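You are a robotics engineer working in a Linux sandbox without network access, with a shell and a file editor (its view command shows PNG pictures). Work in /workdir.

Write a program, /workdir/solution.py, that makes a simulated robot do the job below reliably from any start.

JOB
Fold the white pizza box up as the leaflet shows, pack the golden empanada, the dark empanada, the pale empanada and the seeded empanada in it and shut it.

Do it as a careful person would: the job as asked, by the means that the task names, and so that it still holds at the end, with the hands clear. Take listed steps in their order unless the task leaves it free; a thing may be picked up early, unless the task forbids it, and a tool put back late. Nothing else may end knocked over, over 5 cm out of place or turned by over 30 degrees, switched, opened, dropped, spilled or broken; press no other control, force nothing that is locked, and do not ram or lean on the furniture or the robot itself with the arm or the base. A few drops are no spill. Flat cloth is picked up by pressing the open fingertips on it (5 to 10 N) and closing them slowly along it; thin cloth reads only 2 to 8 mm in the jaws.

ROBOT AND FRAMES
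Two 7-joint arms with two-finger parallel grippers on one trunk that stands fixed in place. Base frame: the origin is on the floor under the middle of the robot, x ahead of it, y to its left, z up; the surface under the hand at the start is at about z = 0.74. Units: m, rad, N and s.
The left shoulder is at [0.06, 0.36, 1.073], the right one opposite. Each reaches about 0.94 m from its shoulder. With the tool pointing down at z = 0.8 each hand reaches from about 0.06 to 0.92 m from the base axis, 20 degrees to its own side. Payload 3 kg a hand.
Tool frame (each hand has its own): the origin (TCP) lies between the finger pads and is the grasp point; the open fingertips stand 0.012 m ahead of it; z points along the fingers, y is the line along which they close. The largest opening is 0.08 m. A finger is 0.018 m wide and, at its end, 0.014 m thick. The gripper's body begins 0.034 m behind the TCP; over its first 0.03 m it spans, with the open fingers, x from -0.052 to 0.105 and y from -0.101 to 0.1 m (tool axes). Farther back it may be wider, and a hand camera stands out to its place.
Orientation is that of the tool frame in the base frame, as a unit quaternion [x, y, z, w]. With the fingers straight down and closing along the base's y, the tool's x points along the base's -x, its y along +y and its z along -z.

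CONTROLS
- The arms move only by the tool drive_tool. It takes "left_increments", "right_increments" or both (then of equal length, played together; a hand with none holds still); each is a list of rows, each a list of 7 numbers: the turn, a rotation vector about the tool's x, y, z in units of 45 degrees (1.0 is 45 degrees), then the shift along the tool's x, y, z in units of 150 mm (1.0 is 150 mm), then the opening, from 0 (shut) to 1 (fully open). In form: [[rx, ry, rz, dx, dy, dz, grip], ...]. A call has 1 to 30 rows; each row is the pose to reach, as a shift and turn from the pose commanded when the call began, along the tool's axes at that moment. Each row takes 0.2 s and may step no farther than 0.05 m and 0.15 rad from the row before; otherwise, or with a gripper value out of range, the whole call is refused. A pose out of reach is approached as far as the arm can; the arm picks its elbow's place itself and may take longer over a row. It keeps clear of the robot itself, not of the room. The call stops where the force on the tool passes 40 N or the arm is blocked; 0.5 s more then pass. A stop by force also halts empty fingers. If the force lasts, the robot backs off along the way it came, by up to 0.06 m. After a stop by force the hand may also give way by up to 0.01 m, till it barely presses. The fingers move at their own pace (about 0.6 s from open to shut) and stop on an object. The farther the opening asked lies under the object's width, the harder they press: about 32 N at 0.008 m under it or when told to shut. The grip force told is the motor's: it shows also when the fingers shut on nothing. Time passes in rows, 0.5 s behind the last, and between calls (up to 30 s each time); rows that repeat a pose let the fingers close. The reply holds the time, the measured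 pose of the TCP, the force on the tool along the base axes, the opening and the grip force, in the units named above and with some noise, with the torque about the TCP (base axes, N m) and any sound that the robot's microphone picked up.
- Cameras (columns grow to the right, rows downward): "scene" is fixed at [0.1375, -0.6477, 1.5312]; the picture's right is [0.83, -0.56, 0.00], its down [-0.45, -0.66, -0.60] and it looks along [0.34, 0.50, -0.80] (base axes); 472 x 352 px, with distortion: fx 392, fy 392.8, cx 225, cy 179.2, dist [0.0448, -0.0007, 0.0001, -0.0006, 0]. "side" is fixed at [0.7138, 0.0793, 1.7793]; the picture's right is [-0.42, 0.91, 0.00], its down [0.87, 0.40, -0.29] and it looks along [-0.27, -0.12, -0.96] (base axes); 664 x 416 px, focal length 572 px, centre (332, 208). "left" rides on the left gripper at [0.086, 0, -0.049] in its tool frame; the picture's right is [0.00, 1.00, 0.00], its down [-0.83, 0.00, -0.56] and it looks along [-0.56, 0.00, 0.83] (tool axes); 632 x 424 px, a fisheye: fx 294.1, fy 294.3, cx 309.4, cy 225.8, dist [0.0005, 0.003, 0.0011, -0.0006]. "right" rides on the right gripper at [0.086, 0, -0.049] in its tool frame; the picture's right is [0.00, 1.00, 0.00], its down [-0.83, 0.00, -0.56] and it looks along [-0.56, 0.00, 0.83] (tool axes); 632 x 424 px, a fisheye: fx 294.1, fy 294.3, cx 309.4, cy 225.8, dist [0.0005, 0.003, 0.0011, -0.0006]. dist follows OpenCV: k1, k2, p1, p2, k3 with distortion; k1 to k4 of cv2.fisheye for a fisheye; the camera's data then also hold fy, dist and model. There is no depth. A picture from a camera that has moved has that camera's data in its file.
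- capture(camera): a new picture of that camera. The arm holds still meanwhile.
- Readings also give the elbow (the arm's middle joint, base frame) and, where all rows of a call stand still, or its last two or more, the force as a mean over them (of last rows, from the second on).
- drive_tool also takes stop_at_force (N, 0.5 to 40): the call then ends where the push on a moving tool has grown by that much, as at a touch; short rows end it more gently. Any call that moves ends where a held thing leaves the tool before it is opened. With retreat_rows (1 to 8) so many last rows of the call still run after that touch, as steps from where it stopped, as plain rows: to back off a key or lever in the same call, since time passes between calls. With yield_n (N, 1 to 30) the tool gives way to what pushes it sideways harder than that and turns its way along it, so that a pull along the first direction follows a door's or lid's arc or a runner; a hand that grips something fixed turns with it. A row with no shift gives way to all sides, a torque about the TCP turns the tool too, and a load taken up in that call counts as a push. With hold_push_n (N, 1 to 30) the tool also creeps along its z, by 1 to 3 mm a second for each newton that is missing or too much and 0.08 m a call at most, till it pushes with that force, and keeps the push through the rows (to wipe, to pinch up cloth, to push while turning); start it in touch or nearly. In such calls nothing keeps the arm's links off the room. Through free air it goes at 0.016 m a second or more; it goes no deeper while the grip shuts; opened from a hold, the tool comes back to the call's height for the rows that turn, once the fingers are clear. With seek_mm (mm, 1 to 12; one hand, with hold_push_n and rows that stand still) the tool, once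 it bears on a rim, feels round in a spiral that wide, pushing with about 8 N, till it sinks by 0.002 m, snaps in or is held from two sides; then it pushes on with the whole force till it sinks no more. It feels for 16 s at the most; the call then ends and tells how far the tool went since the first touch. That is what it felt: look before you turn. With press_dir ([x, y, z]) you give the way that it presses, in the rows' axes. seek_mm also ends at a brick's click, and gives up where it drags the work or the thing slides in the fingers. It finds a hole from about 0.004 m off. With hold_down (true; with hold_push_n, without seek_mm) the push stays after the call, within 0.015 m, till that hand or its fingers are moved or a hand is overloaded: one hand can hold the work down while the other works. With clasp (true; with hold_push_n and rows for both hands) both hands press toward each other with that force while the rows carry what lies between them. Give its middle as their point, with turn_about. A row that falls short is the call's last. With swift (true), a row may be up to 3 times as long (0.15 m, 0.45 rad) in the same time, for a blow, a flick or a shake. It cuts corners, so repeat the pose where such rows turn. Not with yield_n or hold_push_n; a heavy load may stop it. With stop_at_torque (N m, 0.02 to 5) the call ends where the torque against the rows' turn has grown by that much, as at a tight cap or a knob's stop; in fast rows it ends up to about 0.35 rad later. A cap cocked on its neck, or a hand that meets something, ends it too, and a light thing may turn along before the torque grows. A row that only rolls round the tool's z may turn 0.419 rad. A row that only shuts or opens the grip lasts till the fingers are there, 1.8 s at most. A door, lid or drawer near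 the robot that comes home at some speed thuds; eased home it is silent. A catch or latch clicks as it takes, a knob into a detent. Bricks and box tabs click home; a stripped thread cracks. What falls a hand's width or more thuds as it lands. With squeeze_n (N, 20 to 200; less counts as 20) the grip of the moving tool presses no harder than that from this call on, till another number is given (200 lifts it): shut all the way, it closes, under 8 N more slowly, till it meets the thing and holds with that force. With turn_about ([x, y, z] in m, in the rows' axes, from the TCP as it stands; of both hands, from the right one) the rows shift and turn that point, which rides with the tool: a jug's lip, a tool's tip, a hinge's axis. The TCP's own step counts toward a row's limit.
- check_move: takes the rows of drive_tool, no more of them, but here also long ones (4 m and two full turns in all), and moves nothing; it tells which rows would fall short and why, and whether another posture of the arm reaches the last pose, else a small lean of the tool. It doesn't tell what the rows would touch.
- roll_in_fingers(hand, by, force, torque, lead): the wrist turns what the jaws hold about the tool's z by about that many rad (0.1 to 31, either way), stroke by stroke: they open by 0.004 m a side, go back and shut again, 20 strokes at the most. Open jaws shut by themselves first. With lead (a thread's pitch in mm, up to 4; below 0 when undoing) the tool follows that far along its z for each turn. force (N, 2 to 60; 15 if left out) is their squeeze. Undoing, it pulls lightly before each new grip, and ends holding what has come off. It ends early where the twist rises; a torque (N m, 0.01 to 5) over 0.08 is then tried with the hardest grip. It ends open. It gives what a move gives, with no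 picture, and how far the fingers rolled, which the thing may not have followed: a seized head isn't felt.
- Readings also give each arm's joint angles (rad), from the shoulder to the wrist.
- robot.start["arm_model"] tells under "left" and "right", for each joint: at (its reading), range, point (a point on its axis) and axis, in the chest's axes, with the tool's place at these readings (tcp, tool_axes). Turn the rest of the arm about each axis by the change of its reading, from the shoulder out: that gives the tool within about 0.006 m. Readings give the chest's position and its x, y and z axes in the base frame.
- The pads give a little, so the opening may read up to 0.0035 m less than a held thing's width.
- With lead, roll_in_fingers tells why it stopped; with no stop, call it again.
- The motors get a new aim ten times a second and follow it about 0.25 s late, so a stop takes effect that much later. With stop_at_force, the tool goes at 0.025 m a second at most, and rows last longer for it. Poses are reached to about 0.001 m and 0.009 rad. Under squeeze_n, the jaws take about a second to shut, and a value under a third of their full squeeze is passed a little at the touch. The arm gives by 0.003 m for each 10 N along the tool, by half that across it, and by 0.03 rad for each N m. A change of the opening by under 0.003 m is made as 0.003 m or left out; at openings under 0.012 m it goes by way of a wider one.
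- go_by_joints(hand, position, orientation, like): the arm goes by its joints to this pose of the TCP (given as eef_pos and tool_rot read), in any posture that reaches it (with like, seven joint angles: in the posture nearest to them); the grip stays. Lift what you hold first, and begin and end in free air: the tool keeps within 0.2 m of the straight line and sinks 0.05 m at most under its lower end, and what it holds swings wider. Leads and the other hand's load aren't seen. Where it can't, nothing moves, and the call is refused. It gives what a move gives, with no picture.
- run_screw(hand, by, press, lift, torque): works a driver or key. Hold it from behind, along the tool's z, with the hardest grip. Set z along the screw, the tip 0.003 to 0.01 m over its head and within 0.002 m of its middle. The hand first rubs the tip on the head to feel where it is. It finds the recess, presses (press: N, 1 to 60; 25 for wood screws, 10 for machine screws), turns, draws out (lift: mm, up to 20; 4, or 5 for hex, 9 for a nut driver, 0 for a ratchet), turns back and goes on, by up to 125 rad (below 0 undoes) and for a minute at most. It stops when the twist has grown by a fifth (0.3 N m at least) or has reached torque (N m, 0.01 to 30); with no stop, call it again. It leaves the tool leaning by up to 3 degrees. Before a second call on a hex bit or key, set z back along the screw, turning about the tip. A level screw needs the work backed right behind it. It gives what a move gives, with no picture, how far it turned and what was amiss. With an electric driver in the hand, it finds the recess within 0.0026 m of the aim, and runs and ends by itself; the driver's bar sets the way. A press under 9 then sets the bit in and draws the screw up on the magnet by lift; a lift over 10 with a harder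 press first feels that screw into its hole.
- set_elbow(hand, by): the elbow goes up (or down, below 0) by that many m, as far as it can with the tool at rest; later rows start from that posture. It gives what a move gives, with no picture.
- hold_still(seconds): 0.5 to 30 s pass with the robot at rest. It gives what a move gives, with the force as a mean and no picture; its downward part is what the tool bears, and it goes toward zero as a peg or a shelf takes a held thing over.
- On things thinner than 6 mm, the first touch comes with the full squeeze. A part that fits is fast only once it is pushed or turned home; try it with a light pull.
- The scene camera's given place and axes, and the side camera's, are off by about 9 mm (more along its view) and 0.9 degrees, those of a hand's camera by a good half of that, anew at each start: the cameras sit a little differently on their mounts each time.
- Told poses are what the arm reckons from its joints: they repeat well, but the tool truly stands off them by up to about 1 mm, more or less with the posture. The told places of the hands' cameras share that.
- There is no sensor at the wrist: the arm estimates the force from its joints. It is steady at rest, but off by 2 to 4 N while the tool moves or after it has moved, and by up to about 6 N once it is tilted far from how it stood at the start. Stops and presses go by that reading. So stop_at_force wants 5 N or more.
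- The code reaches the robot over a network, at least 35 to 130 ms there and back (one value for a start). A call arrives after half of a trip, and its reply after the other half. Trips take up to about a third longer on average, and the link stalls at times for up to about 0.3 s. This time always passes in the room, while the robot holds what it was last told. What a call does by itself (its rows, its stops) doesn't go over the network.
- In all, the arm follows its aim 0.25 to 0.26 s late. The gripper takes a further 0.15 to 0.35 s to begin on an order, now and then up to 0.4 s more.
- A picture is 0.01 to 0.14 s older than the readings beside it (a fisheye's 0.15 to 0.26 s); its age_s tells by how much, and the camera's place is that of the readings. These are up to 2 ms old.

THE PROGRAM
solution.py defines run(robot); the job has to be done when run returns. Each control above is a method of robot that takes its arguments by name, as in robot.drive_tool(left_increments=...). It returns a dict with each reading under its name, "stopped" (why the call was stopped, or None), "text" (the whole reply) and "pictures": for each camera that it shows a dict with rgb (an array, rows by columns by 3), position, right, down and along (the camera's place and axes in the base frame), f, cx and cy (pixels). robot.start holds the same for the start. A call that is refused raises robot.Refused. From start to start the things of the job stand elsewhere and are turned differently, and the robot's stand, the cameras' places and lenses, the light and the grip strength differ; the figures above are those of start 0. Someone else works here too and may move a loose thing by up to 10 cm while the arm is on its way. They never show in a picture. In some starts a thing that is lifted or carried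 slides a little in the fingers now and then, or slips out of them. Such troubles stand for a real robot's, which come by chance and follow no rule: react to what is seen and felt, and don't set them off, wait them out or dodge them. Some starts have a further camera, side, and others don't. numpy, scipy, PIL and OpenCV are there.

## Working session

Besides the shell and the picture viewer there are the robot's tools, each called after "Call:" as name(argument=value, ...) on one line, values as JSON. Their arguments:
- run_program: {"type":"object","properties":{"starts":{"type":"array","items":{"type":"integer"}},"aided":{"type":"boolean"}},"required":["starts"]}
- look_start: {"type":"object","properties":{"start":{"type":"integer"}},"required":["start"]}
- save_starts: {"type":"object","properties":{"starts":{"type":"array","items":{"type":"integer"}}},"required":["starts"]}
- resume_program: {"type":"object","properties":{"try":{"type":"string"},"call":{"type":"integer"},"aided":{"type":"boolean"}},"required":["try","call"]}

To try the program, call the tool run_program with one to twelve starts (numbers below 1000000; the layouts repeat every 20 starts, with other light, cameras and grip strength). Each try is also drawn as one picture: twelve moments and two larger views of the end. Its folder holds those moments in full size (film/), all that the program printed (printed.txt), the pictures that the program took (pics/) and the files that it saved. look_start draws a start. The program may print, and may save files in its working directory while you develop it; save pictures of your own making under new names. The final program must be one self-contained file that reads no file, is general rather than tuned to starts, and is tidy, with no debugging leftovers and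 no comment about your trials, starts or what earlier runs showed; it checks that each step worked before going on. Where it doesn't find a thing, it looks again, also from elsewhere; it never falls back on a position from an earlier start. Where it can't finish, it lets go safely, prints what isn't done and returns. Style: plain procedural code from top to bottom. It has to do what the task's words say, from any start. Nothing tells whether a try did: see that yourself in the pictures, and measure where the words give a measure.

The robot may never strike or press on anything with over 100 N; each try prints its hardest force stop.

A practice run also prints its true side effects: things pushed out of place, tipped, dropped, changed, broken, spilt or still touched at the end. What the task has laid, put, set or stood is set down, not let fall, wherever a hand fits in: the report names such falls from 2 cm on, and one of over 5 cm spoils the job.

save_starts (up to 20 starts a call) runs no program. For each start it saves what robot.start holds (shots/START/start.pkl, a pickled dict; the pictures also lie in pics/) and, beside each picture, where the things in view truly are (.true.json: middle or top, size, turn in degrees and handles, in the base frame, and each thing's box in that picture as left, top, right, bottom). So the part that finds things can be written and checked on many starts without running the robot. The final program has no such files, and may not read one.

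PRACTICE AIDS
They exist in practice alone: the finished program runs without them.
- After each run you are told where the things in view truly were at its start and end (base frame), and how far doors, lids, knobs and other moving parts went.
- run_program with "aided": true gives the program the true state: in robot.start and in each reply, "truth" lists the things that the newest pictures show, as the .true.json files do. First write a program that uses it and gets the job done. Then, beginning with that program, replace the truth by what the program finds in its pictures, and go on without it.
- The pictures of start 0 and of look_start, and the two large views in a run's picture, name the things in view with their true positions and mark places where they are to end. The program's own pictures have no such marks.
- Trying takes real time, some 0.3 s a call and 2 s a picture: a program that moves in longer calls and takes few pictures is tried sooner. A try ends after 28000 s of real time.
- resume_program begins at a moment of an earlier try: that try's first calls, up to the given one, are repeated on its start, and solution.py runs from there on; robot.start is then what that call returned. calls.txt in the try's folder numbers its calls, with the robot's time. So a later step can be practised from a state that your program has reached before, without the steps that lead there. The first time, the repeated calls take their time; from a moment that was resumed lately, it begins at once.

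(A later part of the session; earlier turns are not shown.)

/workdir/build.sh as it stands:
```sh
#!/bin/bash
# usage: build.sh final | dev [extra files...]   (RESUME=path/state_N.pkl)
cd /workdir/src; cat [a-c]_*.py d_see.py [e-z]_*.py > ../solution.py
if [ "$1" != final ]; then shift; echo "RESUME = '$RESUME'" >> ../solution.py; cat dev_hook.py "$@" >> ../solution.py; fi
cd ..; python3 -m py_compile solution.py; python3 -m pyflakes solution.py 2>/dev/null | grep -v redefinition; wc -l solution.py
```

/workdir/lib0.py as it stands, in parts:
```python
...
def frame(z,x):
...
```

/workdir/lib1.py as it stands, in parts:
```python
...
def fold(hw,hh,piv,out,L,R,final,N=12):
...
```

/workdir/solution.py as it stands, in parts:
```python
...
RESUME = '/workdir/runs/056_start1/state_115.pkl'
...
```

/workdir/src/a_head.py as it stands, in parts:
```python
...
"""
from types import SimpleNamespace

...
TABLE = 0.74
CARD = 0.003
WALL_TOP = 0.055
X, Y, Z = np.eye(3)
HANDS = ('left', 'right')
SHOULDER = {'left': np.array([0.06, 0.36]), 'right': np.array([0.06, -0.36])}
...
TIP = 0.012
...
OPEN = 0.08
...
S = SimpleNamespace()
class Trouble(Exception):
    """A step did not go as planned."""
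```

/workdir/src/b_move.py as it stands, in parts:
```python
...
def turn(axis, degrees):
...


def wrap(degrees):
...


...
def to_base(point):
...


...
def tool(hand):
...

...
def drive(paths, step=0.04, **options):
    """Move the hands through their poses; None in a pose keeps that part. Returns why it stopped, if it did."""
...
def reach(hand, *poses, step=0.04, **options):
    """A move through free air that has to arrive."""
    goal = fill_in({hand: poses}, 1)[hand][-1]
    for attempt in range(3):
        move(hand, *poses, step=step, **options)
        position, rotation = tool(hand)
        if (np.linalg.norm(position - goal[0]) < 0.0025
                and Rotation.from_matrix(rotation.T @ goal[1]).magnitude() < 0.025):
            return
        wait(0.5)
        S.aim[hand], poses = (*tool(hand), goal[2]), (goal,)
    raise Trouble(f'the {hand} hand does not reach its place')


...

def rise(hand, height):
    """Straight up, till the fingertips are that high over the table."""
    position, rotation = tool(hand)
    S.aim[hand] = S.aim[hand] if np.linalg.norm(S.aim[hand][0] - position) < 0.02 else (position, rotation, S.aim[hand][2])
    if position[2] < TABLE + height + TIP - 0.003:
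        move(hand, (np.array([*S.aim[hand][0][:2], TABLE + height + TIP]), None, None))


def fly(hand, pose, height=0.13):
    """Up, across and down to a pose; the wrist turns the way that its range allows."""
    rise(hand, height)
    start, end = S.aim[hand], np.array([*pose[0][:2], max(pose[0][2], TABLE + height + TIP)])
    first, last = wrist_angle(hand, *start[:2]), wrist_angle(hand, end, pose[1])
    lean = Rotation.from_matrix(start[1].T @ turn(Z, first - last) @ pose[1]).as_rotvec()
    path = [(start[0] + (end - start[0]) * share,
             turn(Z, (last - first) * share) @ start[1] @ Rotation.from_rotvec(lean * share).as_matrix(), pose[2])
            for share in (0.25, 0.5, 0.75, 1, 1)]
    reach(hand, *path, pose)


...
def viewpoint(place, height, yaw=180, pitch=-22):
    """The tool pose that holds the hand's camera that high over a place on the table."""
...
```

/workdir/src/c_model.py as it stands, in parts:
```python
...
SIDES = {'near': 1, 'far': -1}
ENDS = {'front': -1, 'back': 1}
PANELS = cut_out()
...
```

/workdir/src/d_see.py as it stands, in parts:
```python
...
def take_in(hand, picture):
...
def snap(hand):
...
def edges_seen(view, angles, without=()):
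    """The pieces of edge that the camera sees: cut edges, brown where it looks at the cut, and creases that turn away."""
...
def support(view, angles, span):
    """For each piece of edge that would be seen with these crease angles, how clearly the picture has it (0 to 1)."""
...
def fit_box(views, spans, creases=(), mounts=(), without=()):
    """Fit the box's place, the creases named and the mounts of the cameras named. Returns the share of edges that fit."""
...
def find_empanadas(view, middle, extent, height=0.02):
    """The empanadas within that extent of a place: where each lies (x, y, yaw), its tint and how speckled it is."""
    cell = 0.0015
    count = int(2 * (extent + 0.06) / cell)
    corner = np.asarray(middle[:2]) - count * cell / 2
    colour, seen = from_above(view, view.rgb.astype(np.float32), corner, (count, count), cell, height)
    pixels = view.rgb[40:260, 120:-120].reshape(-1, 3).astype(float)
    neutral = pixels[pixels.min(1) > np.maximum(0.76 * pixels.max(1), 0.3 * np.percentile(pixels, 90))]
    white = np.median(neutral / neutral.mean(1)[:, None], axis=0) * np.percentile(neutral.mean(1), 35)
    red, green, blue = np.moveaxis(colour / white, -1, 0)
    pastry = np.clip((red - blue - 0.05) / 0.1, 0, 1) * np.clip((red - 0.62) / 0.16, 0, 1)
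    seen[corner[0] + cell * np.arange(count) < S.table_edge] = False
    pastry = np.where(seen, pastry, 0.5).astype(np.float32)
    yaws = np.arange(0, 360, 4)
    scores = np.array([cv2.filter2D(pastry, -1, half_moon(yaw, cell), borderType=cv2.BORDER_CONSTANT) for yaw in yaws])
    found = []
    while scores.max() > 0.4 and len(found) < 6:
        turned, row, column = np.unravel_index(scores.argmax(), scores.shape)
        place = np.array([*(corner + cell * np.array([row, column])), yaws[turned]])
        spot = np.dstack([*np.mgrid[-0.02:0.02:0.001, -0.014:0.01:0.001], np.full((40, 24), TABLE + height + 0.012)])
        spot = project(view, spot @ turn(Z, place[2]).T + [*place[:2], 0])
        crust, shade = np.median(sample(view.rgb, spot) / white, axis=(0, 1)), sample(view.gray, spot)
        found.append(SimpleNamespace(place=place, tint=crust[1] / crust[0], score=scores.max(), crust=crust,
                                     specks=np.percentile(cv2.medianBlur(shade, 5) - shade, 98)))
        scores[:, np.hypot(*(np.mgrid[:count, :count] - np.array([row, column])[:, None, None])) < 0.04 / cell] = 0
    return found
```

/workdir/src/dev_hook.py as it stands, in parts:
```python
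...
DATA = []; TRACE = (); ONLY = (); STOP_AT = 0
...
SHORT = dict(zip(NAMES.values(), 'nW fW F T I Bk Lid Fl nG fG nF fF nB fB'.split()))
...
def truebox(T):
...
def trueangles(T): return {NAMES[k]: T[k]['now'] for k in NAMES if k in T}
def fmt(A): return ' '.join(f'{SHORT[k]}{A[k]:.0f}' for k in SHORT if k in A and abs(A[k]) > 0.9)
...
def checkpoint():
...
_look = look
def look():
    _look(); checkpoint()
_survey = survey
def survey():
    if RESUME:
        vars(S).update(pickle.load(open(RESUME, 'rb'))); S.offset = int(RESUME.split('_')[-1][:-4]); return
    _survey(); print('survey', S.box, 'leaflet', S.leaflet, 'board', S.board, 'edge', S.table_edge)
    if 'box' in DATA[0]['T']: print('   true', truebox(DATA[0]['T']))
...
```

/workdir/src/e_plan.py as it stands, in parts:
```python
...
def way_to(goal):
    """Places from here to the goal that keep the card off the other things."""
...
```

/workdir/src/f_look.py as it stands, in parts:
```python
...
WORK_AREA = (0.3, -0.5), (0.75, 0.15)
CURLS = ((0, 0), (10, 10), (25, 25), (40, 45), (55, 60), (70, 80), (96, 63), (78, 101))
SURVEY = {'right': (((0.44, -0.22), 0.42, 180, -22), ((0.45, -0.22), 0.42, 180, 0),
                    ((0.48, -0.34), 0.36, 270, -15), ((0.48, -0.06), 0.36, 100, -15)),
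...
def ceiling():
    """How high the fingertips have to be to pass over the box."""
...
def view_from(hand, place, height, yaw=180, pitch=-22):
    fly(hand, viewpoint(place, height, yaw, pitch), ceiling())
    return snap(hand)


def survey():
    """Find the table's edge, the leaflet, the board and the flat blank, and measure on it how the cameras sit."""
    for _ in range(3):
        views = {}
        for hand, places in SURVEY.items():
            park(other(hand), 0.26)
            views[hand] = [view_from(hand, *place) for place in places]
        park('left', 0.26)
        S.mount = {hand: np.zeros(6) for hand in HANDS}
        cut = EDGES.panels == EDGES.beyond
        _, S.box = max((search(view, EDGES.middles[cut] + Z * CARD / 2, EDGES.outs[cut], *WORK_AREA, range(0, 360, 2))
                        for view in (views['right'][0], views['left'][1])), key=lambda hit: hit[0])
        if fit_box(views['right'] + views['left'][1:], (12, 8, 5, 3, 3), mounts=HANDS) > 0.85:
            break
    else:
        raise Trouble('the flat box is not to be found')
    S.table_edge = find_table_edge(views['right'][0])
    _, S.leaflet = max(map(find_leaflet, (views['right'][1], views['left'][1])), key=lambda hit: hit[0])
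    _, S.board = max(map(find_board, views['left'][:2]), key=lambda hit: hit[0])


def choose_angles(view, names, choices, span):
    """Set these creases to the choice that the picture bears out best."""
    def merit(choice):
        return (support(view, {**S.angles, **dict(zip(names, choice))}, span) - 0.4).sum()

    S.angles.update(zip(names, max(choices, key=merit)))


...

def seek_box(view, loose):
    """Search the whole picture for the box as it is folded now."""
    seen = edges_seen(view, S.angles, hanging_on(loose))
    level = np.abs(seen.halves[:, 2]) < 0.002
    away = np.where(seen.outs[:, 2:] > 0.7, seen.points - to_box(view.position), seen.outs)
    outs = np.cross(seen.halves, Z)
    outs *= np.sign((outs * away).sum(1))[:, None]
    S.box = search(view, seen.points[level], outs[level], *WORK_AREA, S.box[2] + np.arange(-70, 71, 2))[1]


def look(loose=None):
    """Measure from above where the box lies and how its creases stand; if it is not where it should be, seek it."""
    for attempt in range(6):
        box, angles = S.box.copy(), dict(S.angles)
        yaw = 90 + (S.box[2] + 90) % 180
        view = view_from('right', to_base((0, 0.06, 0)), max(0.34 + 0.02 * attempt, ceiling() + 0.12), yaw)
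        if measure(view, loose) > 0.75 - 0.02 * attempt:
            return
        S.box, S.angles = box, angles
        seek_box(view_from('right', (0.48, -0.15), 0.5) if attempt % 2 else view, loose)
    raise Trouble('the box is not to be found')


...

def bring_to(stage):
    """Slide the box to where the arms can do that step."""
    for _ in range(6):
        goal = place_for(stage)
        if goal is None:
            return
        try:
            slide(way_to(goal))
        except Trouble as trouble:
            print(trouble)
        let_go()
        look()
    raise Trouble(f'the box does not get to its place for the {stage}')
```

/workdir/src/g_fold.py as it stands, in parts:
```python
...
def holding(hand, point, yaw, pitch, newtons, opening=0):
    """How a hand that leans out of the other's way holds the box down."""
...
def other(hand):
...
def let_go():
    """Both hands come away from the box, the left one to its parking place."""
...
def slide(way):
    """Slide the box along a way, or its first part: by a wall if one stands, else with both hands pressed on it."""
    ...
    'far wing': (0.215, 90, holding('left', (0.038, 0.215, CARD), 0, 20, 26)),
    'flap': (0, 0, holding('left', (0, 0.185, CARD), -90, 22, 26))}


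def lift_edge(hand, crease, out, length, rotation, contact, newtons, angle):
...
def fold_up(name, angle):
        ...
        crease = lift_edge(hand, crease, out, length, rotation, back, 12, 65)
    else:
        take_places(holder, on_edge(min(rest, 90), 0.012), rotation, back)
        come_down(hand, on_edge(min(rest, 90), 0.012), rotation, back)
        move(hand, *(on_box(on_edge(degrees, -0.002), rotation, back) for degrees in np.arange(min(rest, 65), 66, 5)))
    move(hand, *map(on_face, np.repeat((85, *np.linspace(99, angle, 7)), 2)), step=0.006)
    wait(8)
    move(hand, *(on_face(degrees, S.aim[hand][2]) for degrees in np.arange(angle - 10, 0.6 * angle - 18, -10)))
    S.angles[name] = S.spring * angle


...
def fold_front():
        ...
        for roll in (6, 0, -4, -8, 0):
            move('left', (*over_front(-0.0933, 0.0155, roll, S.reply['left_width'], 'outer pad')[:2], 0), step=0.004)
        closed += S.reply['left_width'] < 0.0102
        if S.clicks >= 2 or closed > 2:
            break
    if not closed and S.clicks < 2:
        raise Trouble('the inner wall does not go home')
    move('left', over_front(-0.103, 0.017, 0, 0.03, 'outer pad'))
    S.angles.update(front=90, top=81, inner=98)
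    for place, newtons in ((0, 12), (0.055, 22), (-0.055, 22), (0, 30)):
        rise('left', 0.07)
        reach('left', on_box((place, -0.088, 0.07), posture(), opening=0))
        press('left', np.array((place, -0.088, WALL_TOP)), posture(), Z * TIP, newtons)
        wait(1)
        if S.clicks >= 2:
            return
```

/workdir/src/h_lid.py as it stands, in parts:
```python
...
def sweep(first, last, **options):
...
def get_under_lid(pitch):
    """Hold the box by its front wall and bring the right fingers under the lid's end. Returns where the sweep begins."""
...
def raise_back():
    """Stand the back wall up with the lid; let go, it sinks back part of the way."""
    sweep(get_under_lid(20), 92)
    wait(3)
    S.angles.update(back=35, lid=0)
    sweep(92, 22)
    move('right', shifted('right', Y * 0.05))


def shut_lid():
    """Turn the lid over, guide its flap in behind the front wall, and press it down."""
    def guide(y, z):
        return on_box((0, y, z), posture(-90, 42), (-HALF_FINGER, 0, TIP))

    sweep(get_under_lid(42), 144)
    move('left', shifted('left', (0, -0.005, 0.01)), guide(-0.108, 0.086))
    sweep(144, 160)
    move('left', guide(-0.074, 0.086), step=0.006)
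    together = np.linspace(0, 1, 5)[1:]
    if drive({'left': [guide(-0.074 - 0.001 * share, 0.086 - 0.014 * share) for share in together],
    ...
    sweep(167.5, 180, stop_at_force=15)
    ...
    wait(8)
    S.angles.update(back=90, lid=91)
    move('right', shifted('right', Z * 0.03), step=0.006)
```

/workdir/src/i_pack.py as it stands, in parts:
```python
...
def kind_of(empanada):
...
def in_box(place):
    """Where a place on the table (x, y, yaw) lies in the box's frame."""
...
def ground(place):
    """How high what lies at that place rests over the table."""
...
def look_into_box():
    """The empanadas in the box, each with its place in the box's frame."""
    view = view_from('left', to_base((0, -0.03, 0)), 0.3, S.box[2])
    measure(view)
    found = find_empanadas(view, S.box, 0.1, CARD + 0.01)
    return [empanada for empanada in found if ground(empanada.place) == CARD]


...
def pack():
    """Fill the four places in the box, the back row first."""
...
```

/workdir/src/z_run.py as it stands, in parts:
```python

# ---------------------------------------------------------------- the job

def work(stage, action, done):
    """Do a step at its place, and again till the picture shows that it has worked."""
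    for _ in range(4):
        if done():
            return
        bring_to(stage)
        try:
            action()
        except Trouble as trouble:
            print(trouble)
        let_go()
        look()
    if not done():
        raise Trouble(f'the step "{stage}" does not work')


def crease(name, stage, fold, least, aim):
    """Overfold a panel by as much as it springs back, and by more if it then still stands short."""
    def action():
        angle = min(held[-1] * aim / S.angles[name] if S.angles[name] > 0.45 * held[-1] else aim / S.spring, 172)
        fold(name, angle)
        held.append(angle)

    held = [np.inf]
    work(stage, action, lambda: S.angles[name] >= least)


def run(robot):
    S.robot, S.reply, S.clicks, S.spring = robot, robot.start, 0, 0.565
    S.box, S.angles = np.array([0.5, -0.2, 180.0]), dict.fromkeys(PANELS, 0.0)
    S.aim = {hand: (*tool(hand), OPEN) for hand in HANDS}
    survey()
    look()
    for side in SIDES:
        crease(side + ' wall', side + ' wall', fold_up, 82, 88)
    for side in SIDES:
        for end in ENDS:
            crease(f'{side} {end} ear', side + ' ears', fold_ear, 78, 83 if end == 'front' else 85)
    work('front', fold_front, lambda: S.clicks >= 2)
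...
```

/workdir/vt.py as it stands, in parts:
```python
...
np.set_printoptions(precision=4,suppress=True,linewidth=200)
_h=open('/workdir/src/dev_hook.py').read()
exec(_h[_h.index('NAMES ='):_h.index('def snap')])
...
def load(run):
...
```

```bash
cd /workdir; python3 - <<'E'
p='src/f_look.py'; s=open(p).read()
a=s.index("def look("); b=s.index("def bring_to(")
s=s[:a]+'''def look(loose=None, hand='right', over=0.06):
    """Measure from above where the box lies and how its creases stand; if it is not where it should be, seek it."""
    for attempt in range(6):
        box, angles = S.box.copy(), dict(S.angles)
        height = max(0.32 + 0.02 * attempt, ceiling() + 0.12)
        view = view_from(hand, to_base((0, over, 0)), height, 90 + (S.box[2] + 90) % 180)
        if measure(view, loose) > 0.72 - 0.02 * attempt:
            return view
        S.box, S.angles = box, angles
        seek_box(view_from(hand, (0.48, -0.15), 0.5) if attempt % 2 else view, loose)
    raise Trouble('the box is not to be found')


def check_box(hand):
    """See from close by that the box has not moved, unless a look from above has just found it there again."""
    box, views = S.box.copy(), [snap(hand)]
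    if len(edges_seen(views[0], S.angles).points) < 20 and hand_near_box(other(hand)):
        views.append(snap(other(hand)))
    before = np.concatenate([support(view, S.angles, 3) for view in views]).mean()
    after = fit_box(views, (8, 5, 3))
    shift, S.box = np.linalg.norm((S.box - box)[:2]), box
    if (before < 0.45 or shift > 0.006 and after > before + 0.1) and np.linalg.norm(box[:2] - S.doubted) > 0.003:
        S.doubted = box[:2]
        raise Trouble('the box has moved')


'''.replace(" and hand_near_box(other(hand))","")+s[b:]
s=s.replace("""        try:
            slide(way_to(goal))
        except Trouble as trouble:
            print(trouble)
        let_go()
        look()
""","""        attempt(lambda: slide(way_to(goal)))
""")
s=s.replace("for attempt in range(6):\n        box, angles","for again in range(6):\n        box, angles").replace("0.02 * attempt","0.02 * again").replace("if attempt % 2","if again % 2")
s=s.replace('''def bring_to(''','''def attempt(action, loose=None):
    """Try an action, take the hands away and see what has come of it."""
    try:
        action()
    except Trouble as trouble:
        print(trouble)
    let_go()
    look(loose)


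def bring_to(''')
open(p,'w').write(s)

p='src/b_move.py'; s=open(p).read()
s=s.replace("for attempt in range(3):","for _ in range(3):")
a=s.index("def rise("); b=s.index("def fly(")
s=s[:a]+'''def rise(hand, height):
    """Straight up, till the fingertips are that high over the table."""
    for _ in range(3):
        position, rotation = tool(hand)
        if np.linalg.norm(S.aim[hand][0] - position) > 0.02:
            S.aim[hand] = position, rotation, S.aim[hand][2]
        top = np.array([*S.aim[hand][0][:2], TABLE + height + TIP])
        if position[2] > top[2] - 0.003 or not drive({hand: [(top, None, None)]}):
            return
    raise Trouble(f'the {hand} hand does not come free')


'''+s[b:]
open(p,'w').write(s)

p='src/i_pack.py'; s=open(p).read()
s=s.replace("""    view = view_from('left', to_base((0, -0.03, 0)), 0.3, S.box[2])
    measure(view)
    found = find_empanadas(view, S.box, 0.1, CARD + 0.01)
""","""    found = find_empanadas(look(None, 'left', 0), S.box, 0.1, CARD + 0.01)
""").replace('"""The empanadas in the box, each with its place in the box\'s frame."""','"""The empanadas in the box."""')
open(p,'w').write(s)

p='src/d_see.py'; s=open(p).read()
s=s.replace("while scores.max() > 0.4 and","while scores.max() > 0.55 and")
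open(p,'w').write(s)

p='src/h_lid.py'; s=open(p).read()
s=s.replace("""    sweep(get_under_lid(42), 144)
""","""    first = get_under_lid(42)
    S.angles.update(back=70, lid=20)
    sweep(first, 144)
""").replace("""    sweep(get_under_lid(20), 92)
""","""    first = get_under_lid(20)
    S.angles.update(back=70, lid=0)
    sweep(first, 92)
""").replace("""    S.angles.update(back=90, lid=91)
""","").replace("""    S.angles.update(back=35, lid=0)
    sweep(92, 22)
""","""    sweep(92, 22)
    S.angles.update(back=40, lid=0)
""")
open(p,'w').write(s)

open('src/z_run.py','w').write('''

# ---------------------------------------------------------------- the job

def work(stage, panel, action, done):
    """Do a step at its place, and again till the picture shows that it has worked."""
    for _ in range(6):
        if done():
            return
        bring_to(stage)
        attempt(action, panel)
    if not done():
        raise Trouble(f'the {panel} does not stay as it should')


def crease(name, stage, fold, least, aim):
    """Overfold a panel by as much as it springs back, and by more if it then still stands short."""
    def action():
        angle = min(held[-1] * aim / S.angles[name] if S.angles[name] > 0.45 * held[-1] else aim / SPRING_BACK, 172)
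        fold(name, angle)
        held.append(angle)

    held = [np.inf]
    work(stage, name, action, lambda: S.angles[name] >= least)


def lid_angle():
    return S.angles['back'] + S.angles['lid']


def do_job(to_do):
    survey()
    look()
    for side in SIDES:
        crease(side + ' wall', side + ' wall', fold_up, 83, 88)
    to_do.remove('side walls')
    for side in SIDES:
        for end in ENDS:
            crease(f'{side} {end} ear', side + ' ears', fold_ear, 78, 83 if end == 'front' else 85)
    to_do.remove('ears')
    work('front', 'front', fold_front, lambda: S.clicks >= 2 and S.angles['front'] > 85)
    S.fast = FRONT_HOME
    S.angles.update(FRONT_HOME)
    to_do.remove('front wall')
    for side in SIDES:
        crease(side + ' wing', side + ' wing', fold_up, 87.5, 89)
    crease('flap', 'lid', fold_up, 70, 76)
    to_do.remove('wings and flap')
    work('lid', 'back', lift_lid, lambda: lid_angle() > 15)
    work('lid', 'back', raise_back, lambda: S.angles['back'] > 28)
    to_do.remove('back wall')
    pack()
    to_do.remove('packing')
    work('lid', 'back', shut_lid, lambda: lid_angle() > 175)
    to_do.remove('shutting the lid')


def run(robot):
    S.robot, S.reply, S.clicks = robot, robot.start, 0
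    S.box, S.doubted = np.array([0.5, -0.2, 180.0]), np.zeros(2)
    S.angles, S.fast = dict.fromkeys(PANELS, 0.0), {}
    S.aim = {hand: (*tool(hand), OPEN) for hand in HANDS}
    to_do = ['side walls', 'ears', 'front wall', 'wings and flap', 'back wall', 'packing', 'shutting the lid']
    try:
        do_job(to_do)
    except (Trouble, robot.Refused) as trouble:
        print(f'Given up, as {trouble}. Not done: {", ".join(to_do)}.')
        with suppress(Trouble, robot.Refused):
            let_go()
''')
p='src/a_head.py'; s=open(p).read()
s=s.replace("from types import","from contextlib import suppress\nfrom types import").replace("WALL_TOP = 0.055\n","WALL_TOP = 0.055\nSPRING_BACK = 0.565\n")
open(p,'w').write(s)
p='src/g_fold.py'; s=open(p).read()
s=s.replace("S.spring","SPRING_BACK").replace("    S.angles.update(front=90, top=81, inner=98)\n","    S.angles.update(FRONT_HOME)\n")
s=s.replace("""    'flap': (0, 0, holding('left', (0, 0.185, CARD), -90, 22, 26))}
""","""    'flap': (0, 0, holding('left', (0, 0.185, CARD), -90, 22, 26))}
FRONT_HOME = {'front': 90, 'top': 81, 'inner': 98, 'near front ear': 90, 'far front ear': 90}
""")
open(p,'w').write(s)

p='src/dev_hook.py'; s=open(p).read()
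s=s.replace("""def look():
    _look(); checkpoint()
""","""def look(*a):
    exp = S.box.copy(); n = len(DATA); view = _look(*a); T = view.T; d = in_box(exp); msg = ''
    if 'box' in T:
        e = in_box(truebox(T)); A = trueangles(T)
        msg = f"err {e[0]*1000:.1f} {e[1]*1000:.1f} {wrap(e[2]):.1f} " + ' '.join(f'{SHORT[k]}={A[k]:.0f}' for k in A if abs(A[k] - S.angles[k]) > 2.6)
    if len(DATA) > n + 1: msg += f' PICS {len(DATA) - n}'
    print(f'  {S.robot.n + S.offset} look {np.round(S.box, 3)} exp {d[0]*1000:.0f} {d[1]*1000:.0f} {wrap(d[2]):.0f} sh{SH[-1]:.2f}', fmt(S.angles), msg); checkpoint(); return view
_measure = measure; SH = []
def measure(view, loose):
    view.rec['loose'] = loose; view.rec['fast'] = S.fast; SH.append(_measure(view, loose)); return SH[-1]
_fe = find_empanadas
def find_empanadas(view, *a):
    F = _fe(view, *a); view.rec['emp'] = a
    if view.rec['stack'][-2] != 'pick' and view.rec['stack'][-1] != 'pick': print('      emp', ' '.join(f'{kind_of(f)[:4]}{f.score:.2f}' + (str(np.round(in_box(f.place) * [1000, 1000, 1]).astype(int)) if ground(f.place) == CARD else '') for f in F))
    return F
""")
s=s.replace("vars(S).update(pickle.load(open(RESUME, 'rb')));","vars(S).update(pickle.load(open(RESUME, 'rb'))); S.angles = {k: S.angles.get(k, 0) for k in PANELS};")
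open(p,'w').write(s)
E
cat > t6.py <<'E'
exec(open('vt.py').read())
rng=np.random.default_rng(0)
for run in sys.argv[1:]:
  D=load(run); prev=None
  for i,d in enumerate(D):
    if d['stack'][-2] not in('look','look_into_box'): continue
    v=take_in(d['hand'],d['pic']); S.mount=d['mount']; tb=truebox(d['T']); ta={**d['angles'],**trueangles(d['T'])}
    ch=[n for n in ta if prev and abs(ta[n]-prev[n])>4]; loose=None
    for n in ('back','flap','near wing','far wing','front','near wall','far wall',*ch):
        if n in ch: loose=n; break
    prev=ta; S.fast=FRONT_HOME if ta['near wing']>0 else {}
    S.box=d['box'].copy(); S.angles=dict(d['angles']); t=time.time(); sh=measure(v,loose); t=time.time()-t; e=in_box(tb)
    out=f'{i} {loose} {sh:.2f} {t:.1f}s {np.round(e[:2]*1000,1)} {wrap(e[2]):.1f} '+' '.join(f'{SHORT[n]}{ta[n]:.0f}{S.angles[n]-ta[n]:+.1f}' for n in SHORT if abs(S.angles[n]-ta[n])>2.5)
    bad=0; shs=[]
    for k in range(3):
        a=rng.uniform(0,6.3); dd=rng.uniform(.02,.1); S.box=tb+[dd*np.cos(a),dd*np.sin(a),rng.uniform(-20,20)]; S.angles=dict(d['angles']); b=S.box.copy()
        s1=measure(v,loose if loose not in('back','front') else None); e=in_box(tb)
        if np.abs(e[:2]).max()>.005: shs.append(round(s1,2))
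        S.box=b; S.angles=dict(d['angles']); seek_box(v,loose); e=in_box(tb); bad+=np.abs(e[:2]).max()>.012 or abs(wrap(e[2]))>4
    print(out,'| wrong share',max(shs,default=0),'seek bad',bad)
E
python3 t6.py 056_start1 056_start18
```

```text
8 None 1.00 0.0s [-0.7  1.8] 0.0  | wrong share 0.2 seek bad 0
10 None 0.96 0.0s [-1.1  1.4] -0.0  | wrong share 0.19 seek bad 0
12 near wall 0.91 0.5s [-1.   1.7] 0.1 nW6+36.4 nF0-8.3 nB0-4.4 | wrong share 0.14 seek bad 0
14 near wall 0.93 0.5s [-1.1  1.9] 0.2 nF0-13.9 | wrong share 0.14 seek bad 0
16 None 0.89 0.1s [-0.7  1.5] 0.1  | wrong share 0.18 seek bad 0
18 None 0.74 0.1s [-1.1  1.3] 0.2 fW0+88.5 Lid-0-2.5 fB0-12.9 | wrong share 0.16 seek bad 0
20 far wall 0.91 0.5s [-1.1  1.6] -0.0  | wrong share 0.31 seek bad 0
22 None 0.93 0.1s [-0.3  1.6] 0.1  | wrong share 0.07 seek bad 0
24 near front ear 0.95 0.2s [-0.2  2. ] 0.2  | wrong share 0.12 seek bad 0
26 near back ear 0.97 0.2s [-0.6  2.1] -0.1  | wrong share 0.07 seek bad 0
28 far front ear 0.95 0.2s [-1.   1.4] 0.0  | wrong share 0.12 seek bad 0
30 far back ear 0.95 0.2s [-0.8  1.7] 0.1  | wrong share 0.11 seek bad 0
32 None 0.94 0.1s [-0.5  1.4] 0.1  | wrong share 0.14 seek bad 0
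34 front 0.93 0.9s [-0.9  2.2] -0.2 T81+11.9 nF90-5.5 fF90-5.6 | wrong share 0.12 seek bad 0
36 None 0.89 0.1s [-0.9  1.4] 0.0  | wrong share 0.16 seek bad 0
38 near wing 0.89 0.2s [-0.7  0.3] 0.1 nG90+2.9 | wrong share 0.33 seek bad 0
40 far wing 0.89 0.2s [-0.7  0.4] -0.0 nG90+3.8 fG90+3.6 | wrong share 0.14 seek bad 0
42 None 0.90 0.1s [-0.8  0.9] -0.1 nG90+3.9 fG90+3.5 | wrong share 0.4 seek bad 0
44 flap 0.90 0.2s [-0.3  0.6] 0.1 Fl78+6.3 nG90+3.7 fG90+3.7 | wrong share 0.15 seek bad 0
46 back 0.88 0.9s [-0.4  0.9] -0.0 Fl78+7.4 nG90+3.8 | wrong share 0.18 seek bad 0
48 back 0.86 0.9s [-0.7  0.6] 0.0  | wrong share 0.12 seek bad 0
49 None 0.87 0.1s [ 0.4 -0.6] 0.3  | wrong share 0.12 seek bad 0
53 None 0.87 0.1s [ 0.4 -0.6] 0.3  | wrong share 0.19 seek bad 0
55 None 0.89 0.1s [ 0.2 -0.6] 0.3  | wrong share 0.44 seek bad 0
56 None 0.80 0.1s [-1.1  0.4] -0.1 Lid-0-2.5 Fl84+2.5 | wrong share 0.14 seek bad 0
58 back 0.73 0.8s [-0.7  1.1] 0.3 Lid90+8.5 Fl89-5.2 fB89-4.0 | wrong share 0.26 seek bad 0
8 None 1.00 0.0s [-0.8  0.8] -0.1  | wrong share 0.07 seek bad 0
10 None 0.96 0.0s [-0.6  0.1] -0.1  | wrong share 0.14 seek bad 0
12 near wall 0.94 0.5s [-0.6  0.5] -0.2 nF0-12.8 | wrong share 0.16 seek bad 0
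14 far wall 0.91 0.5s [-0.8  0.8] -0.0  | wrong share 0.14 seek bad 0
16 None 0.95 0.1s [-0.6  0.8] 0.0  | wrong share 0.14 seek bad 0
18 near front ear 0.96 0.2s [-0.7  0.9] -0.1  | wrong share 0.15 seek bad 0
20 near back ear 0.96 0.2s [-0.7  1.1] 0.0  | wrong share 0.4 seek bad 0
22 far front ear 0.92 0.2s [-0.5  0.6] -0.1 fF84+2.5 | wrong share 0.12 seek bad 0
24 far back ear 0.91 0.2s [-0.2  0.7] -0.0  | wrong share 0.27 seek bad 0
26 front 0.77 0.8s [-0.6  1.2] -0.0 T70+48.3 I108-7.8 nF90-5.2 fF90-5.2 | wrong share 0.16 seek bad 0
28 front 0.90 0.9s [-0.3  0.9] -0.2 F52+4.6 T52-5.2 I64+6.6 nF85+6.1 fF85+7.4 | wrong share 0.19 seek bad 0
30 front 0.80 0.8s [0.  0.9] 0.1 F46+7.4 T55-10.9 I58+21.6 | wrong share 0.13 seek bad 0
32 None 0.78 0.1s [-0.7  0.6] -0.0 F43+18.5 T55-3.8 I58-21.9 nF85-2.7 | wrong share 0.14 seek bad 0
```

```bash
cd /workdir; python3 - <<'E'
p='src/f_look.py'; s=open(p).read()
a=s.index("def choose_angles("); b=s.index("def seek_box(")
s=s[:a]+'''def choose_angles(views, names, choices, span):
    """Set these creases to the choice that the pictures bear out best."""
    def merit(choice):
        return sum((support(view, {**S.angles, **dict(zip(names, choice))}, span) - 0.4).sum() for view in views)

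    S.angles.update(zip(names, max(choices, key=merit)))


def hanging_on(name):
    """A panel and all that hang on it."""
    return [name] + [panel for child in PANELS if PANELS[child].parent == name for panel in hanging_on(child)] if name else []


def measure(views, loose):
    """Fit the box's place and creases to the pictures; the loose panel may stand anyhow. Returns the share that fits."""
    moving = hanging_on(loose)
    fit_box(views, (12, 8, 5), without=moving)
    if loose == 'back':
        moving = ['back', 'lid']
        choose_angles(views, moving, LID_STANDS, 5)
        choose_angles(views, moving, [(back, lid) for back in S.angles['back'] + np.arange(-4, 4.1)
                                      for lid in S.angles['lid'] + np.arange(-4, 4.1) if back + lid < 183], 2)
    else:
        if loose == 'front':
            choose_angles(views, moving, FRONT_STANDS, 3)
        for name in moving:
            choose_angles(views, [name], np.arange(-30 if 'ear' in name else 0, 115, 1.5)[:, None], 1)
    return fit_box(views, (4, 3, 2), [name for name in PANELS if name in moving or S.angles[name] and name not in S.fast])


'''+s[b:]
a=s.index("def look("); b=s.index("def check_box(")
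s=s[:a]+'''def look(loose=None, hand='right'):
    """Measure from above where the box lies and how its creases stand; if it is not where it should be, seek it."""
    for again in range(6):
        box, angles = S.box.copy(), dict(S.angles)
        over = to_base(Y * (LOOK_OVER.get(loose, 0.06) if hand == 'right' else 0))
        height, yaw = max(0.32 + 0.02 * again, ceiling() + 0.12), 90 + (S.box[2] + 90) % 180
        views = [view_from(hand, over, height, yaw)]
        if loose:
            views.append(view_from(hand, over + turn(Z, yaw) @ (0.14, -0.06, 0), height, yaw, -5))
        if measure(views, loose) > 0.7 - 0.02 * again:
            return views[0]
        S.box, S.angles = box, angles
        seek_box(view_from(hand, (0.48, -0.15), 0.5) if again % 2 else views[0], loose)
    raise Trouble('the box is not to be found')


'''+s[b:]
s=s.replace("""CURLS = ((0, 0), (10, 10), (25, 25), (40, 45), (55, 60), (70, 80), (96, 63), (78, 101))
""","""LOOK_OVER = {'front': -0.03, 'near wing': 0.16, 'far wing': 0.16, 'flap': 0.24}
FRONT_STANDS = [(front, *curl) for front in range(0, 93, 3)
                for curl in ((0, 0), (10, 10), (25, 25), (40, 45), (55, 60), (70, 80), (96, 63), (78, 101))]
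LID_STANDS = [(back, 0) for back in range(0, 93, 2)] + [(back, lid) for back in range(34, 91, 4) for lid in range(2, 93, 3)]
""")
s=s.replace("""    fly(hand, viewpoint(place, height, yaw, pitch), ceiling())
    return snap(hand)""","""    with suppress(Trouble):
        fly(hand, viewpoint(place, height, yaw, pitch), ceiling())
    return snap(hand)""")
open(p,'w').write(s)
p='src/i_pack.py'; s=open(p).read()
s=s.replace("look(None, 'left', 0)","look(None, 'left')")
open(p,'w').write(s)
p='src/dev_hook.py'; s=open(p).read()
s=s.replace("""def measure(view, loose):
    view.rec['loose'] = loose; view.rec['fast'] = S.fast; SH.append(_measure(view, loose)); return SH[-1]""","""def measure(views, loose):
    views[0].rec.update(loose=loose, fast=S.fast, n=len(views)); SH.append(_measure(views, loose)); views[0].T = {**views[-1].T, **views[0].T}; return SH[-1]""")
s=s.replace("if len(DATA) > n + 1:","if len(DATA) > n + 1 + bool(a and a[0]):")
open(p,'w').write(s)
E
./build.sh dev
```

```text
1364 solution.py
```

Call:
run_program(starts=[2,3], aided=true)

```text
start 2: the program ran to its end; ended at 1206 s after 654 calls; force stops 0; side effects: none; picture: runs/064_start2/film.png
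truly, at the start (base frame, m): white pizza box middle [0.474, -0.227, 0.741], turned 153.0 degrees; golden empanada middle [0.482, 0.18, 0.767], turned 109.0 degrees; white pizza box inside top [0.473, -0.228, 0.743], turned 153.0 degrees; dark empanada middle [0.555, 0.213, 0.767], turned 116.0 degrees; pale empanada middle [0.435, 0.292, 0.767], turned 118.0 degrees; seeded empanada middle [0.51, 0.322, 0.767], turned 111.0 degrees; white pizza box wall top middle [0.54, -0.096, 0.741], turned to -0.0 degrees (shut 90.0, open 0.0); white pizza box front wall middle [0.527, -0.122, 0.741], turned to -0.0 degrees (shut 90.0, open 0.0); white pizza box inner wall middle [0.553, -0.071, 0.741], turned to -0.0 degrees (shut 90.0, open 0.0); white pizza box left front ear middle [0.64, -0.179, 0.741], turned to -0.0 degrees (shut 90.0, open 0.0); leaflet middle [0.826, -0.155, 0.873], turned -92.0 degrees; serving board middle [0.499, 0.252, 0.747], turned 23.0 degrees; white pizza box left side middle [0.587, -0.284, 0.741], turned to 0.0 degrees (shut 90.0, open 0.0); white pizza box right front ear middle [0.413, -0.064, 0.741], turned to -0.0 degrees (shut 90.0, open 0.0); white pizza box right side middle [0.36, -0.169, 0.741], turned to 0.0 degrees (shut 90.0, open 0.0); white pizza box back wall middle [0.421, -0.331, 0.741], turned to -0.0 degrees (shut 90.0, open 0.0)
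truly, at the end (base frame, m): white pizza box middle [0.504, -0.086, 0.741], turned -176.0 degrees; golden empanada middle [0.546, -0.119, 0.756], turned -178.0 degrees; white pizza box inside top [0.504, -0.087, 0.743], turned -176.0 degrees; dark empanada middle [0.466, -0.125, 0.756], turned 4.0 degrees; pale empanada middle [0.547, -0.12, 0.781], turned -176.0 degrees; seeded empanada middle [0.55, -0.122, 0.806], turned -176.0 degrees; white pizza box lid flap middle [0.523, -0.354, 0.885], turned to 80.0 degrees (shut 90.0, open 0.0); serving board middle [0.499, 0.252, 0.747], turned 23.0 degrees; white pizza box right lid wing middle [0.422, -0.29, 0.837], turned to 90.9 degrees (shut 90.0, open 0.0); white pizza box lid middle [0.519, -0.291, 0.818], turned to -0.4 degrees (shut 90.0, open 0.0); white pizza box left lid wing middle [0.615, -0.276, 0.837], turned to 89.9 degrees (shut 90.0, open 0.0); white pizza box wall top middle [0.498, 0.003, 0.793], turned to 80.2 degrees (shut 90.0, open 0.0)
truly, parts that move: white pizza box wall top turns from 90 (shut) to 0 (open) degrees: -0 at the start, -0 to 98 on the way, 80.2 at the end; white pizza box front wall turns from 90 (shut) to 0 (open) degrees: -0 at the start, -0 to 91.2 on the way, 89.5 at the end; white pizza box inner wall turns from 90 (shut) to 0 (open) degrees: -0 at the start, -0.1 to 109.6 on the way, 98.8 at the end; white pizza box left front ear turns from 90 (shut) to 0 (open) degrees: -0 at the start, -40.8 to 142.8 on the way, 89.6 at the end; white pizza box left side turns from 90 (shut) to 0 (open) degrees: 0 at the start, 0 to 149.9 on the way, 90.1 at the end; white pizza box right front ear turns from 90 (shut) to 0 (open) degrees: -0 at the start, -27.8 to 142.7 on the way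, 89.6 at the end; white pizza box right side turns from 90 (shut) to 0 (open) degrees: 0 at the start, 0 to 146.1 on the way, 90.5 at the end; white pizza box back wall turns from 90 (shut) to 0 (open) degrees: -0 at the start, -0.4 to 34.1 on the way, 34.1 at the end
87 err 0.4 0.2 -0.0 
      emp 
      emp seed0.69
[506] pick [  0.509   0.321 116.   ]
   !518 stopped in row 1 (left hand): the held thing left the tool ['pack', 'g', 'pick', 'grip']
[520] put [-0.042  0.036  0.   ] 0.0
   !523 stopped in row 1 (left hand): the force on the tool changed by as much as was asked; the commanded pose now lies on the row's line, as far along as th ['pack', 'g', 'put']
the left hand was stopped: stopped in row 1 (left hand): the force on the tool changed by as much as was asked; the commanded pose now lies on the row's line, as far along as the tool got
  528 look [  0.504  -0.085 184.223] exp -0 0 -0 sh0.86 nW91 fW91 F90 T81 I98 Bk35 Lid-2 Fl82 nG92 fG90 nF90 fF90 nB86 fB87 err -0.0 0.3 -0.1 
      emp 
      emp 
      emp 
      emp 
      emp 
an empanada is not to be found
  544 look [  0.504  -0.085 184.156] exp 0 0 0 sh0.86 nW91 fW91 F90 T81 I98 Bk36 Lid-3 Fl82 nG92 fG91 nF90 fF90 nB86 fB87 err 0.2 0.3 -0.0 
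      emp 
      emp 
      emp 
      emp 
      emp 
an empanada is not to be found
  560 look [  0.505  -0.086 184.15 ] exp 0 -0 0 sh0.90 nW91 fW91 F90 T81 I98 Bk35 Lid-2 Fl81 nG92 fG90 nF90 fF90 nB86 fB87 err 0.5 -0.0 0.0 
      emp 
      emp 
      emp 
      emp 
      emp 
an empanada is not to be found
  576 look [  0.504  -0.085 184.153] exp -1 0 -0 sh0.89 nW91 fW91 F90 T81 I98 Bk35 Lid-2 Fl82 nG92 fG90 nF90 fF90 nB86 fB87 err -0.0 0.3 0.0 
      emp 
      emp 
      emp 
      emp 
      emp 
an empanada is not to be found
  592 look [  0.504  -0.086 184.158] exp -0 -0 -0 sh0.87 nW91 fW91 F90 T81 I98 Bk35 Lid-2 Fl82 nG92 fG90 nF90 fF90 nB86 fB87 err -0.1 -0.0 -0.0 
      emp 
      emp 
      emp 
      emp 
      emp 
an empanada is not to be found
  608 look [  0.504  -0.085 184.182] exp 0 0 -0 sh0.87 nW91 fW91 F90 T81 I98 Bk35 Lid-2 Fl82 nG92 fG91 nF90 fF90 nB86 fB87 err 0.2 0.2 -0.0 
      emp 
      emp 
      emp 
      emp 
      emp 
an empanada is not to be found
  624 look [  0.504  -0.085 184.143] exp -0 0 0 sh0.85 nW91 fW91 F90 T81 I98 Bk35 Lid-2 Fl82 nG92 fG91 nF90 fF90 nB86 fB87 err 0.2 0.4 0.0 
      emp 
      emp 
      emp 
      emp 
      emp 
an empanada is not to be found
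  640 look [  0.504  -0.085 184.106] exp -0 -0 0 sh0.87 nW91 fW91 F90 T81 I98 Bk35 Lid-2 Fl81 nG92 fG90 nF90 fF90 nB86 fB87 err 0.0 0.2 0.0 
      emp 
      emp 
      emp 
      emp 
      emp 
an empanada is not to be found
Given up, as the empanadas do not get into the box. Not done: packing, shutting the lid.

start 3: the program ran to its end; ended at 1355 s after 783 calls; force stops 0; side effects: none; picture: runs/064_start3/film.png
truly, at the start (base frame, m): white pizza box middle [0.532, -0.13, 0.741], turned 156.0 degrees; golden empanada middle [0.697, 0.368, 0.767], turned -41.0 degrees; white pizza box inside top [0.532, -0.132, 0.743], turned 156.0 degrees; dark empanada middle [0.65, 0.303, 0.767], turned -34.0 degrees; pale empanada middle [0.793, 0.294, 0.767], turned -32.0 degrees; seeded empanada middle [0.744, 0.231, 0.767], turned -39.0 degrees; leaflet middle [0.846, -0.231, 0.873], turned -89.0 degrees; white pizza box left side middle [0.648, -0.183, 0.741], turned to 0.0 degrees (shut 90.0, open 0.0); white pizza box left back ear middle [0.6, -0.289, 0.741], turned to 0.0 degrees (shut 90.0, open 0.0); white pizza box left front ear middle [0.697, -0.076, 0.741], turned to -0.0 degrees (shut 90.0, open 0.0); white pizza box back wall middle [0.484, -0.237, 0.741], turned to -0.0 degrees (shut 90.0, open 0.0); white pizza box front wall middle [0.581, -0.023, 0.741], turned to -0.0 degrees (shut 90.0, open 0.0); white pizza box left lid wing middle [0.543, -0.39, 0.741], turned to 0.0 degrees (shut 90.0, open 0.0); white pizza box wall top middle [0.593, 0.003, 0.741], turned to -0.0 degrees (shut 90.0, open 0.0); serving board middle [0.718, 0.297, 0.747], turned -127.0 degrees; white pizza box inner wall middle [0.604, 0.029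, 0.741], turned to -0.0 degrees (shut 90.0, open 0.0)
truly, at the end (base frame, m): white pizza box middle [0.504, -0.084, 0.741], turned -176.0 degrees; golden empanada middle [0.548, -0.116, 0.756], turned -177.0 degrees; white pizza box inside top [0.504, -0.086, 0.743], turned -176.0 degrees; dark empanada middle [0.464, -0.123, 0.756], turned 4.0 degrees; pale empanada middle [0.549, -0.119, 0.781], turned -176.0 degrees; seeded empanada middle [0.548, -0.114, 0.808], turned -177.0 degrees; white pizza box lid flap middle [0.522, -0.356, 0.881], turned to 82.1 degrees (shut 90.0, open 0.0); white pizza box right lid wing middle [0.421, -0.29, 0.834], turned to 91.5 degrees (shut 90.0, open 0.0); white pizza box lid middle [0.518, -0.292, 0.816], turned to -0.7 degrees (shut 90.0, open 0.0); white pizza box left lid wing middle [0.614, -0.277, 0.834], turned to 89.9 degrees (shut 90.0, open 0.0); serving board middle [0.718, 0.297, 0.747], turned -127.0 degrees; white pizza box wall top middle [0.498, 0.004, 0.793], turned to 79.9 degrees (shut 90.0, open 0.0)
truly, parts that move: white pizza box left side turns from 90 (shut) to 0 (open) degrees: 0 at the start, 0 to 147.3 on the way, 88.8 at the end; white pizza box left back ear turns from 90 (shut) to 0 (open) degrees: 0 at the start, -29.9 to 150.1 on the way, 87 at the end; white pizza box left front ear turns from 90 (shut) to 0 (open) degrees: -0 at the start, -30 to 142.1 on the way, 89.6 at the end; white pizza box back wall turns from 90 (shut) to 0 (open) degrees: -0 at the start, -0.6 to 33.1 on the way, 33.1 at the end; white pizza box front wall turns from 90 (shut) to 0 (open) degrees: -0 at the start, -0.9 to 91 on the way, 89.5 at the end; white pizza box left lid wing turns from 90 (shut)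 to 0 (open) degrees: 0 at the start, 0 to 158.2 on the way, 89.9 at the end; white pizza box wall top turns from 90 (shut) to 0 (open) degrees: -0 at the start, -0 to 97.7 on the way, 79.9 at the end; white pizza box inner wall turns from 90 (shut) to 0 (open) degrees: -0 at the start, -0 to 109.6 on the way, 99.2 at the end
ow 1 (row 1: the arm is stretched; short by 0.022 m and 0.0 rad) ['view_from', 'fly', 'reach']
      emp 
      emp 
   !719 left hand OOR: row 4 (row 4: the arm is stretched; short by 0.035 m and 0.0 rad) ['view_from', 'fly', 'reach']
   !721 left hand OOR: row 1 (row 1: the arm is stretched; short by 0.036 m and 0.0 rad) ['view_from', 'fly', 'reach']
   !723 left hand OOR: row 1 (row 1: the arm is stretched; short by 0.036 m and 0.0 rad) ['view_from', 'fly', 'reach']
      emp 
      emp 
an empanada is not to be found
  733 look [  0.504  -0.084 182.97 ] exp 0 0 0 sh0.90 nW90 fW90 F90 T81 I98 Bk34 Lid-2 Fl84 nG92 fG90 nF90 fF90 nB87 fB87 err 0.4 0.5 0.7 
      emp 
   !734 left hand OOR: row 12 (row 12: the arm is stretched; short by 0.025 m and 0.0 rad) ['view_from', 'fly', 'reach']
   !736 left hand OOR: row 1 (row 1: the arm is stretched; short by 0.022 m and 0.0 rad) ['view_from', 'fly', 'reach']
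   !738 left hand OOR: row 1 (row 1: the arm is stretched; short by 0.02 m and 0.0 rad) ['view_from', 'fly', 'reach']
      emp 
      emp 
   !745 left hand OOR: row 4 (row 4: the arm is stretched; short by 0.031 m and 0.0 rad) ['view_from', 'fly', 'reach']
   !747 left hand OOR: row 1 (row 1: the arm is stretched; short by 0.035 m and 0.0 rad) ['view_from', 'fly', 'reach']
   !749 left hand OOR: row 1 (row 1: the arm is stretched; short by 0.036 m and 0.0 rad) ['view_from', 'fly', 'reach']
      emp 
      emp 
an empanada is not to be found
  759 look [  0.504  -0.084 183.025] exp -0 -0 -0 sh0.89 nW91 fW90 F90 T81 I98 Bk34 Lid-2 Fl84 nG93 fG90 nF90 fF90 nB86 fB87 err 0.3 0.5 0.7 
      emp 
   !760 left hand OOR: row 12 (row 12: the arm is stretched; short by 0.024 m and 0.0 rad) ['view_from', 'fly', 'reach']
   !762 left hand OOR: row 1 (row 1: the arm is stretched; short by 0.022 m and 0.0 rad) ['view_from', 'fly', 'reach']
   !764 left hand OOR: row 1 (row 1: the arm is stretched; short by 0.021 m and 0.0 rad) ['view_from', 'fly', 'reach']
      emp 
      emp 
   !771 left hand OOR: row 4 (row 4: the arm is stretched; short by 0.034 m and 0.0 rad) ['view_from', 'fly', 'reach']
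   !773 left hand OOR: row 1 (row 1: the arm is stretched; short by 0.035 m and 0.0 rad) ['view_from', 'fly', 'reach']
   !775 left hand OOR: row 1 (row 1: the arm is stretched; short by 0.037 m and 0.0 rad) ['view_from', 'fly', 'reach']
      emp 
      emp 
an empanada is not to be found
Given up, as the empanadas do not get into the box. Not done: packing, shutting the lid.
```

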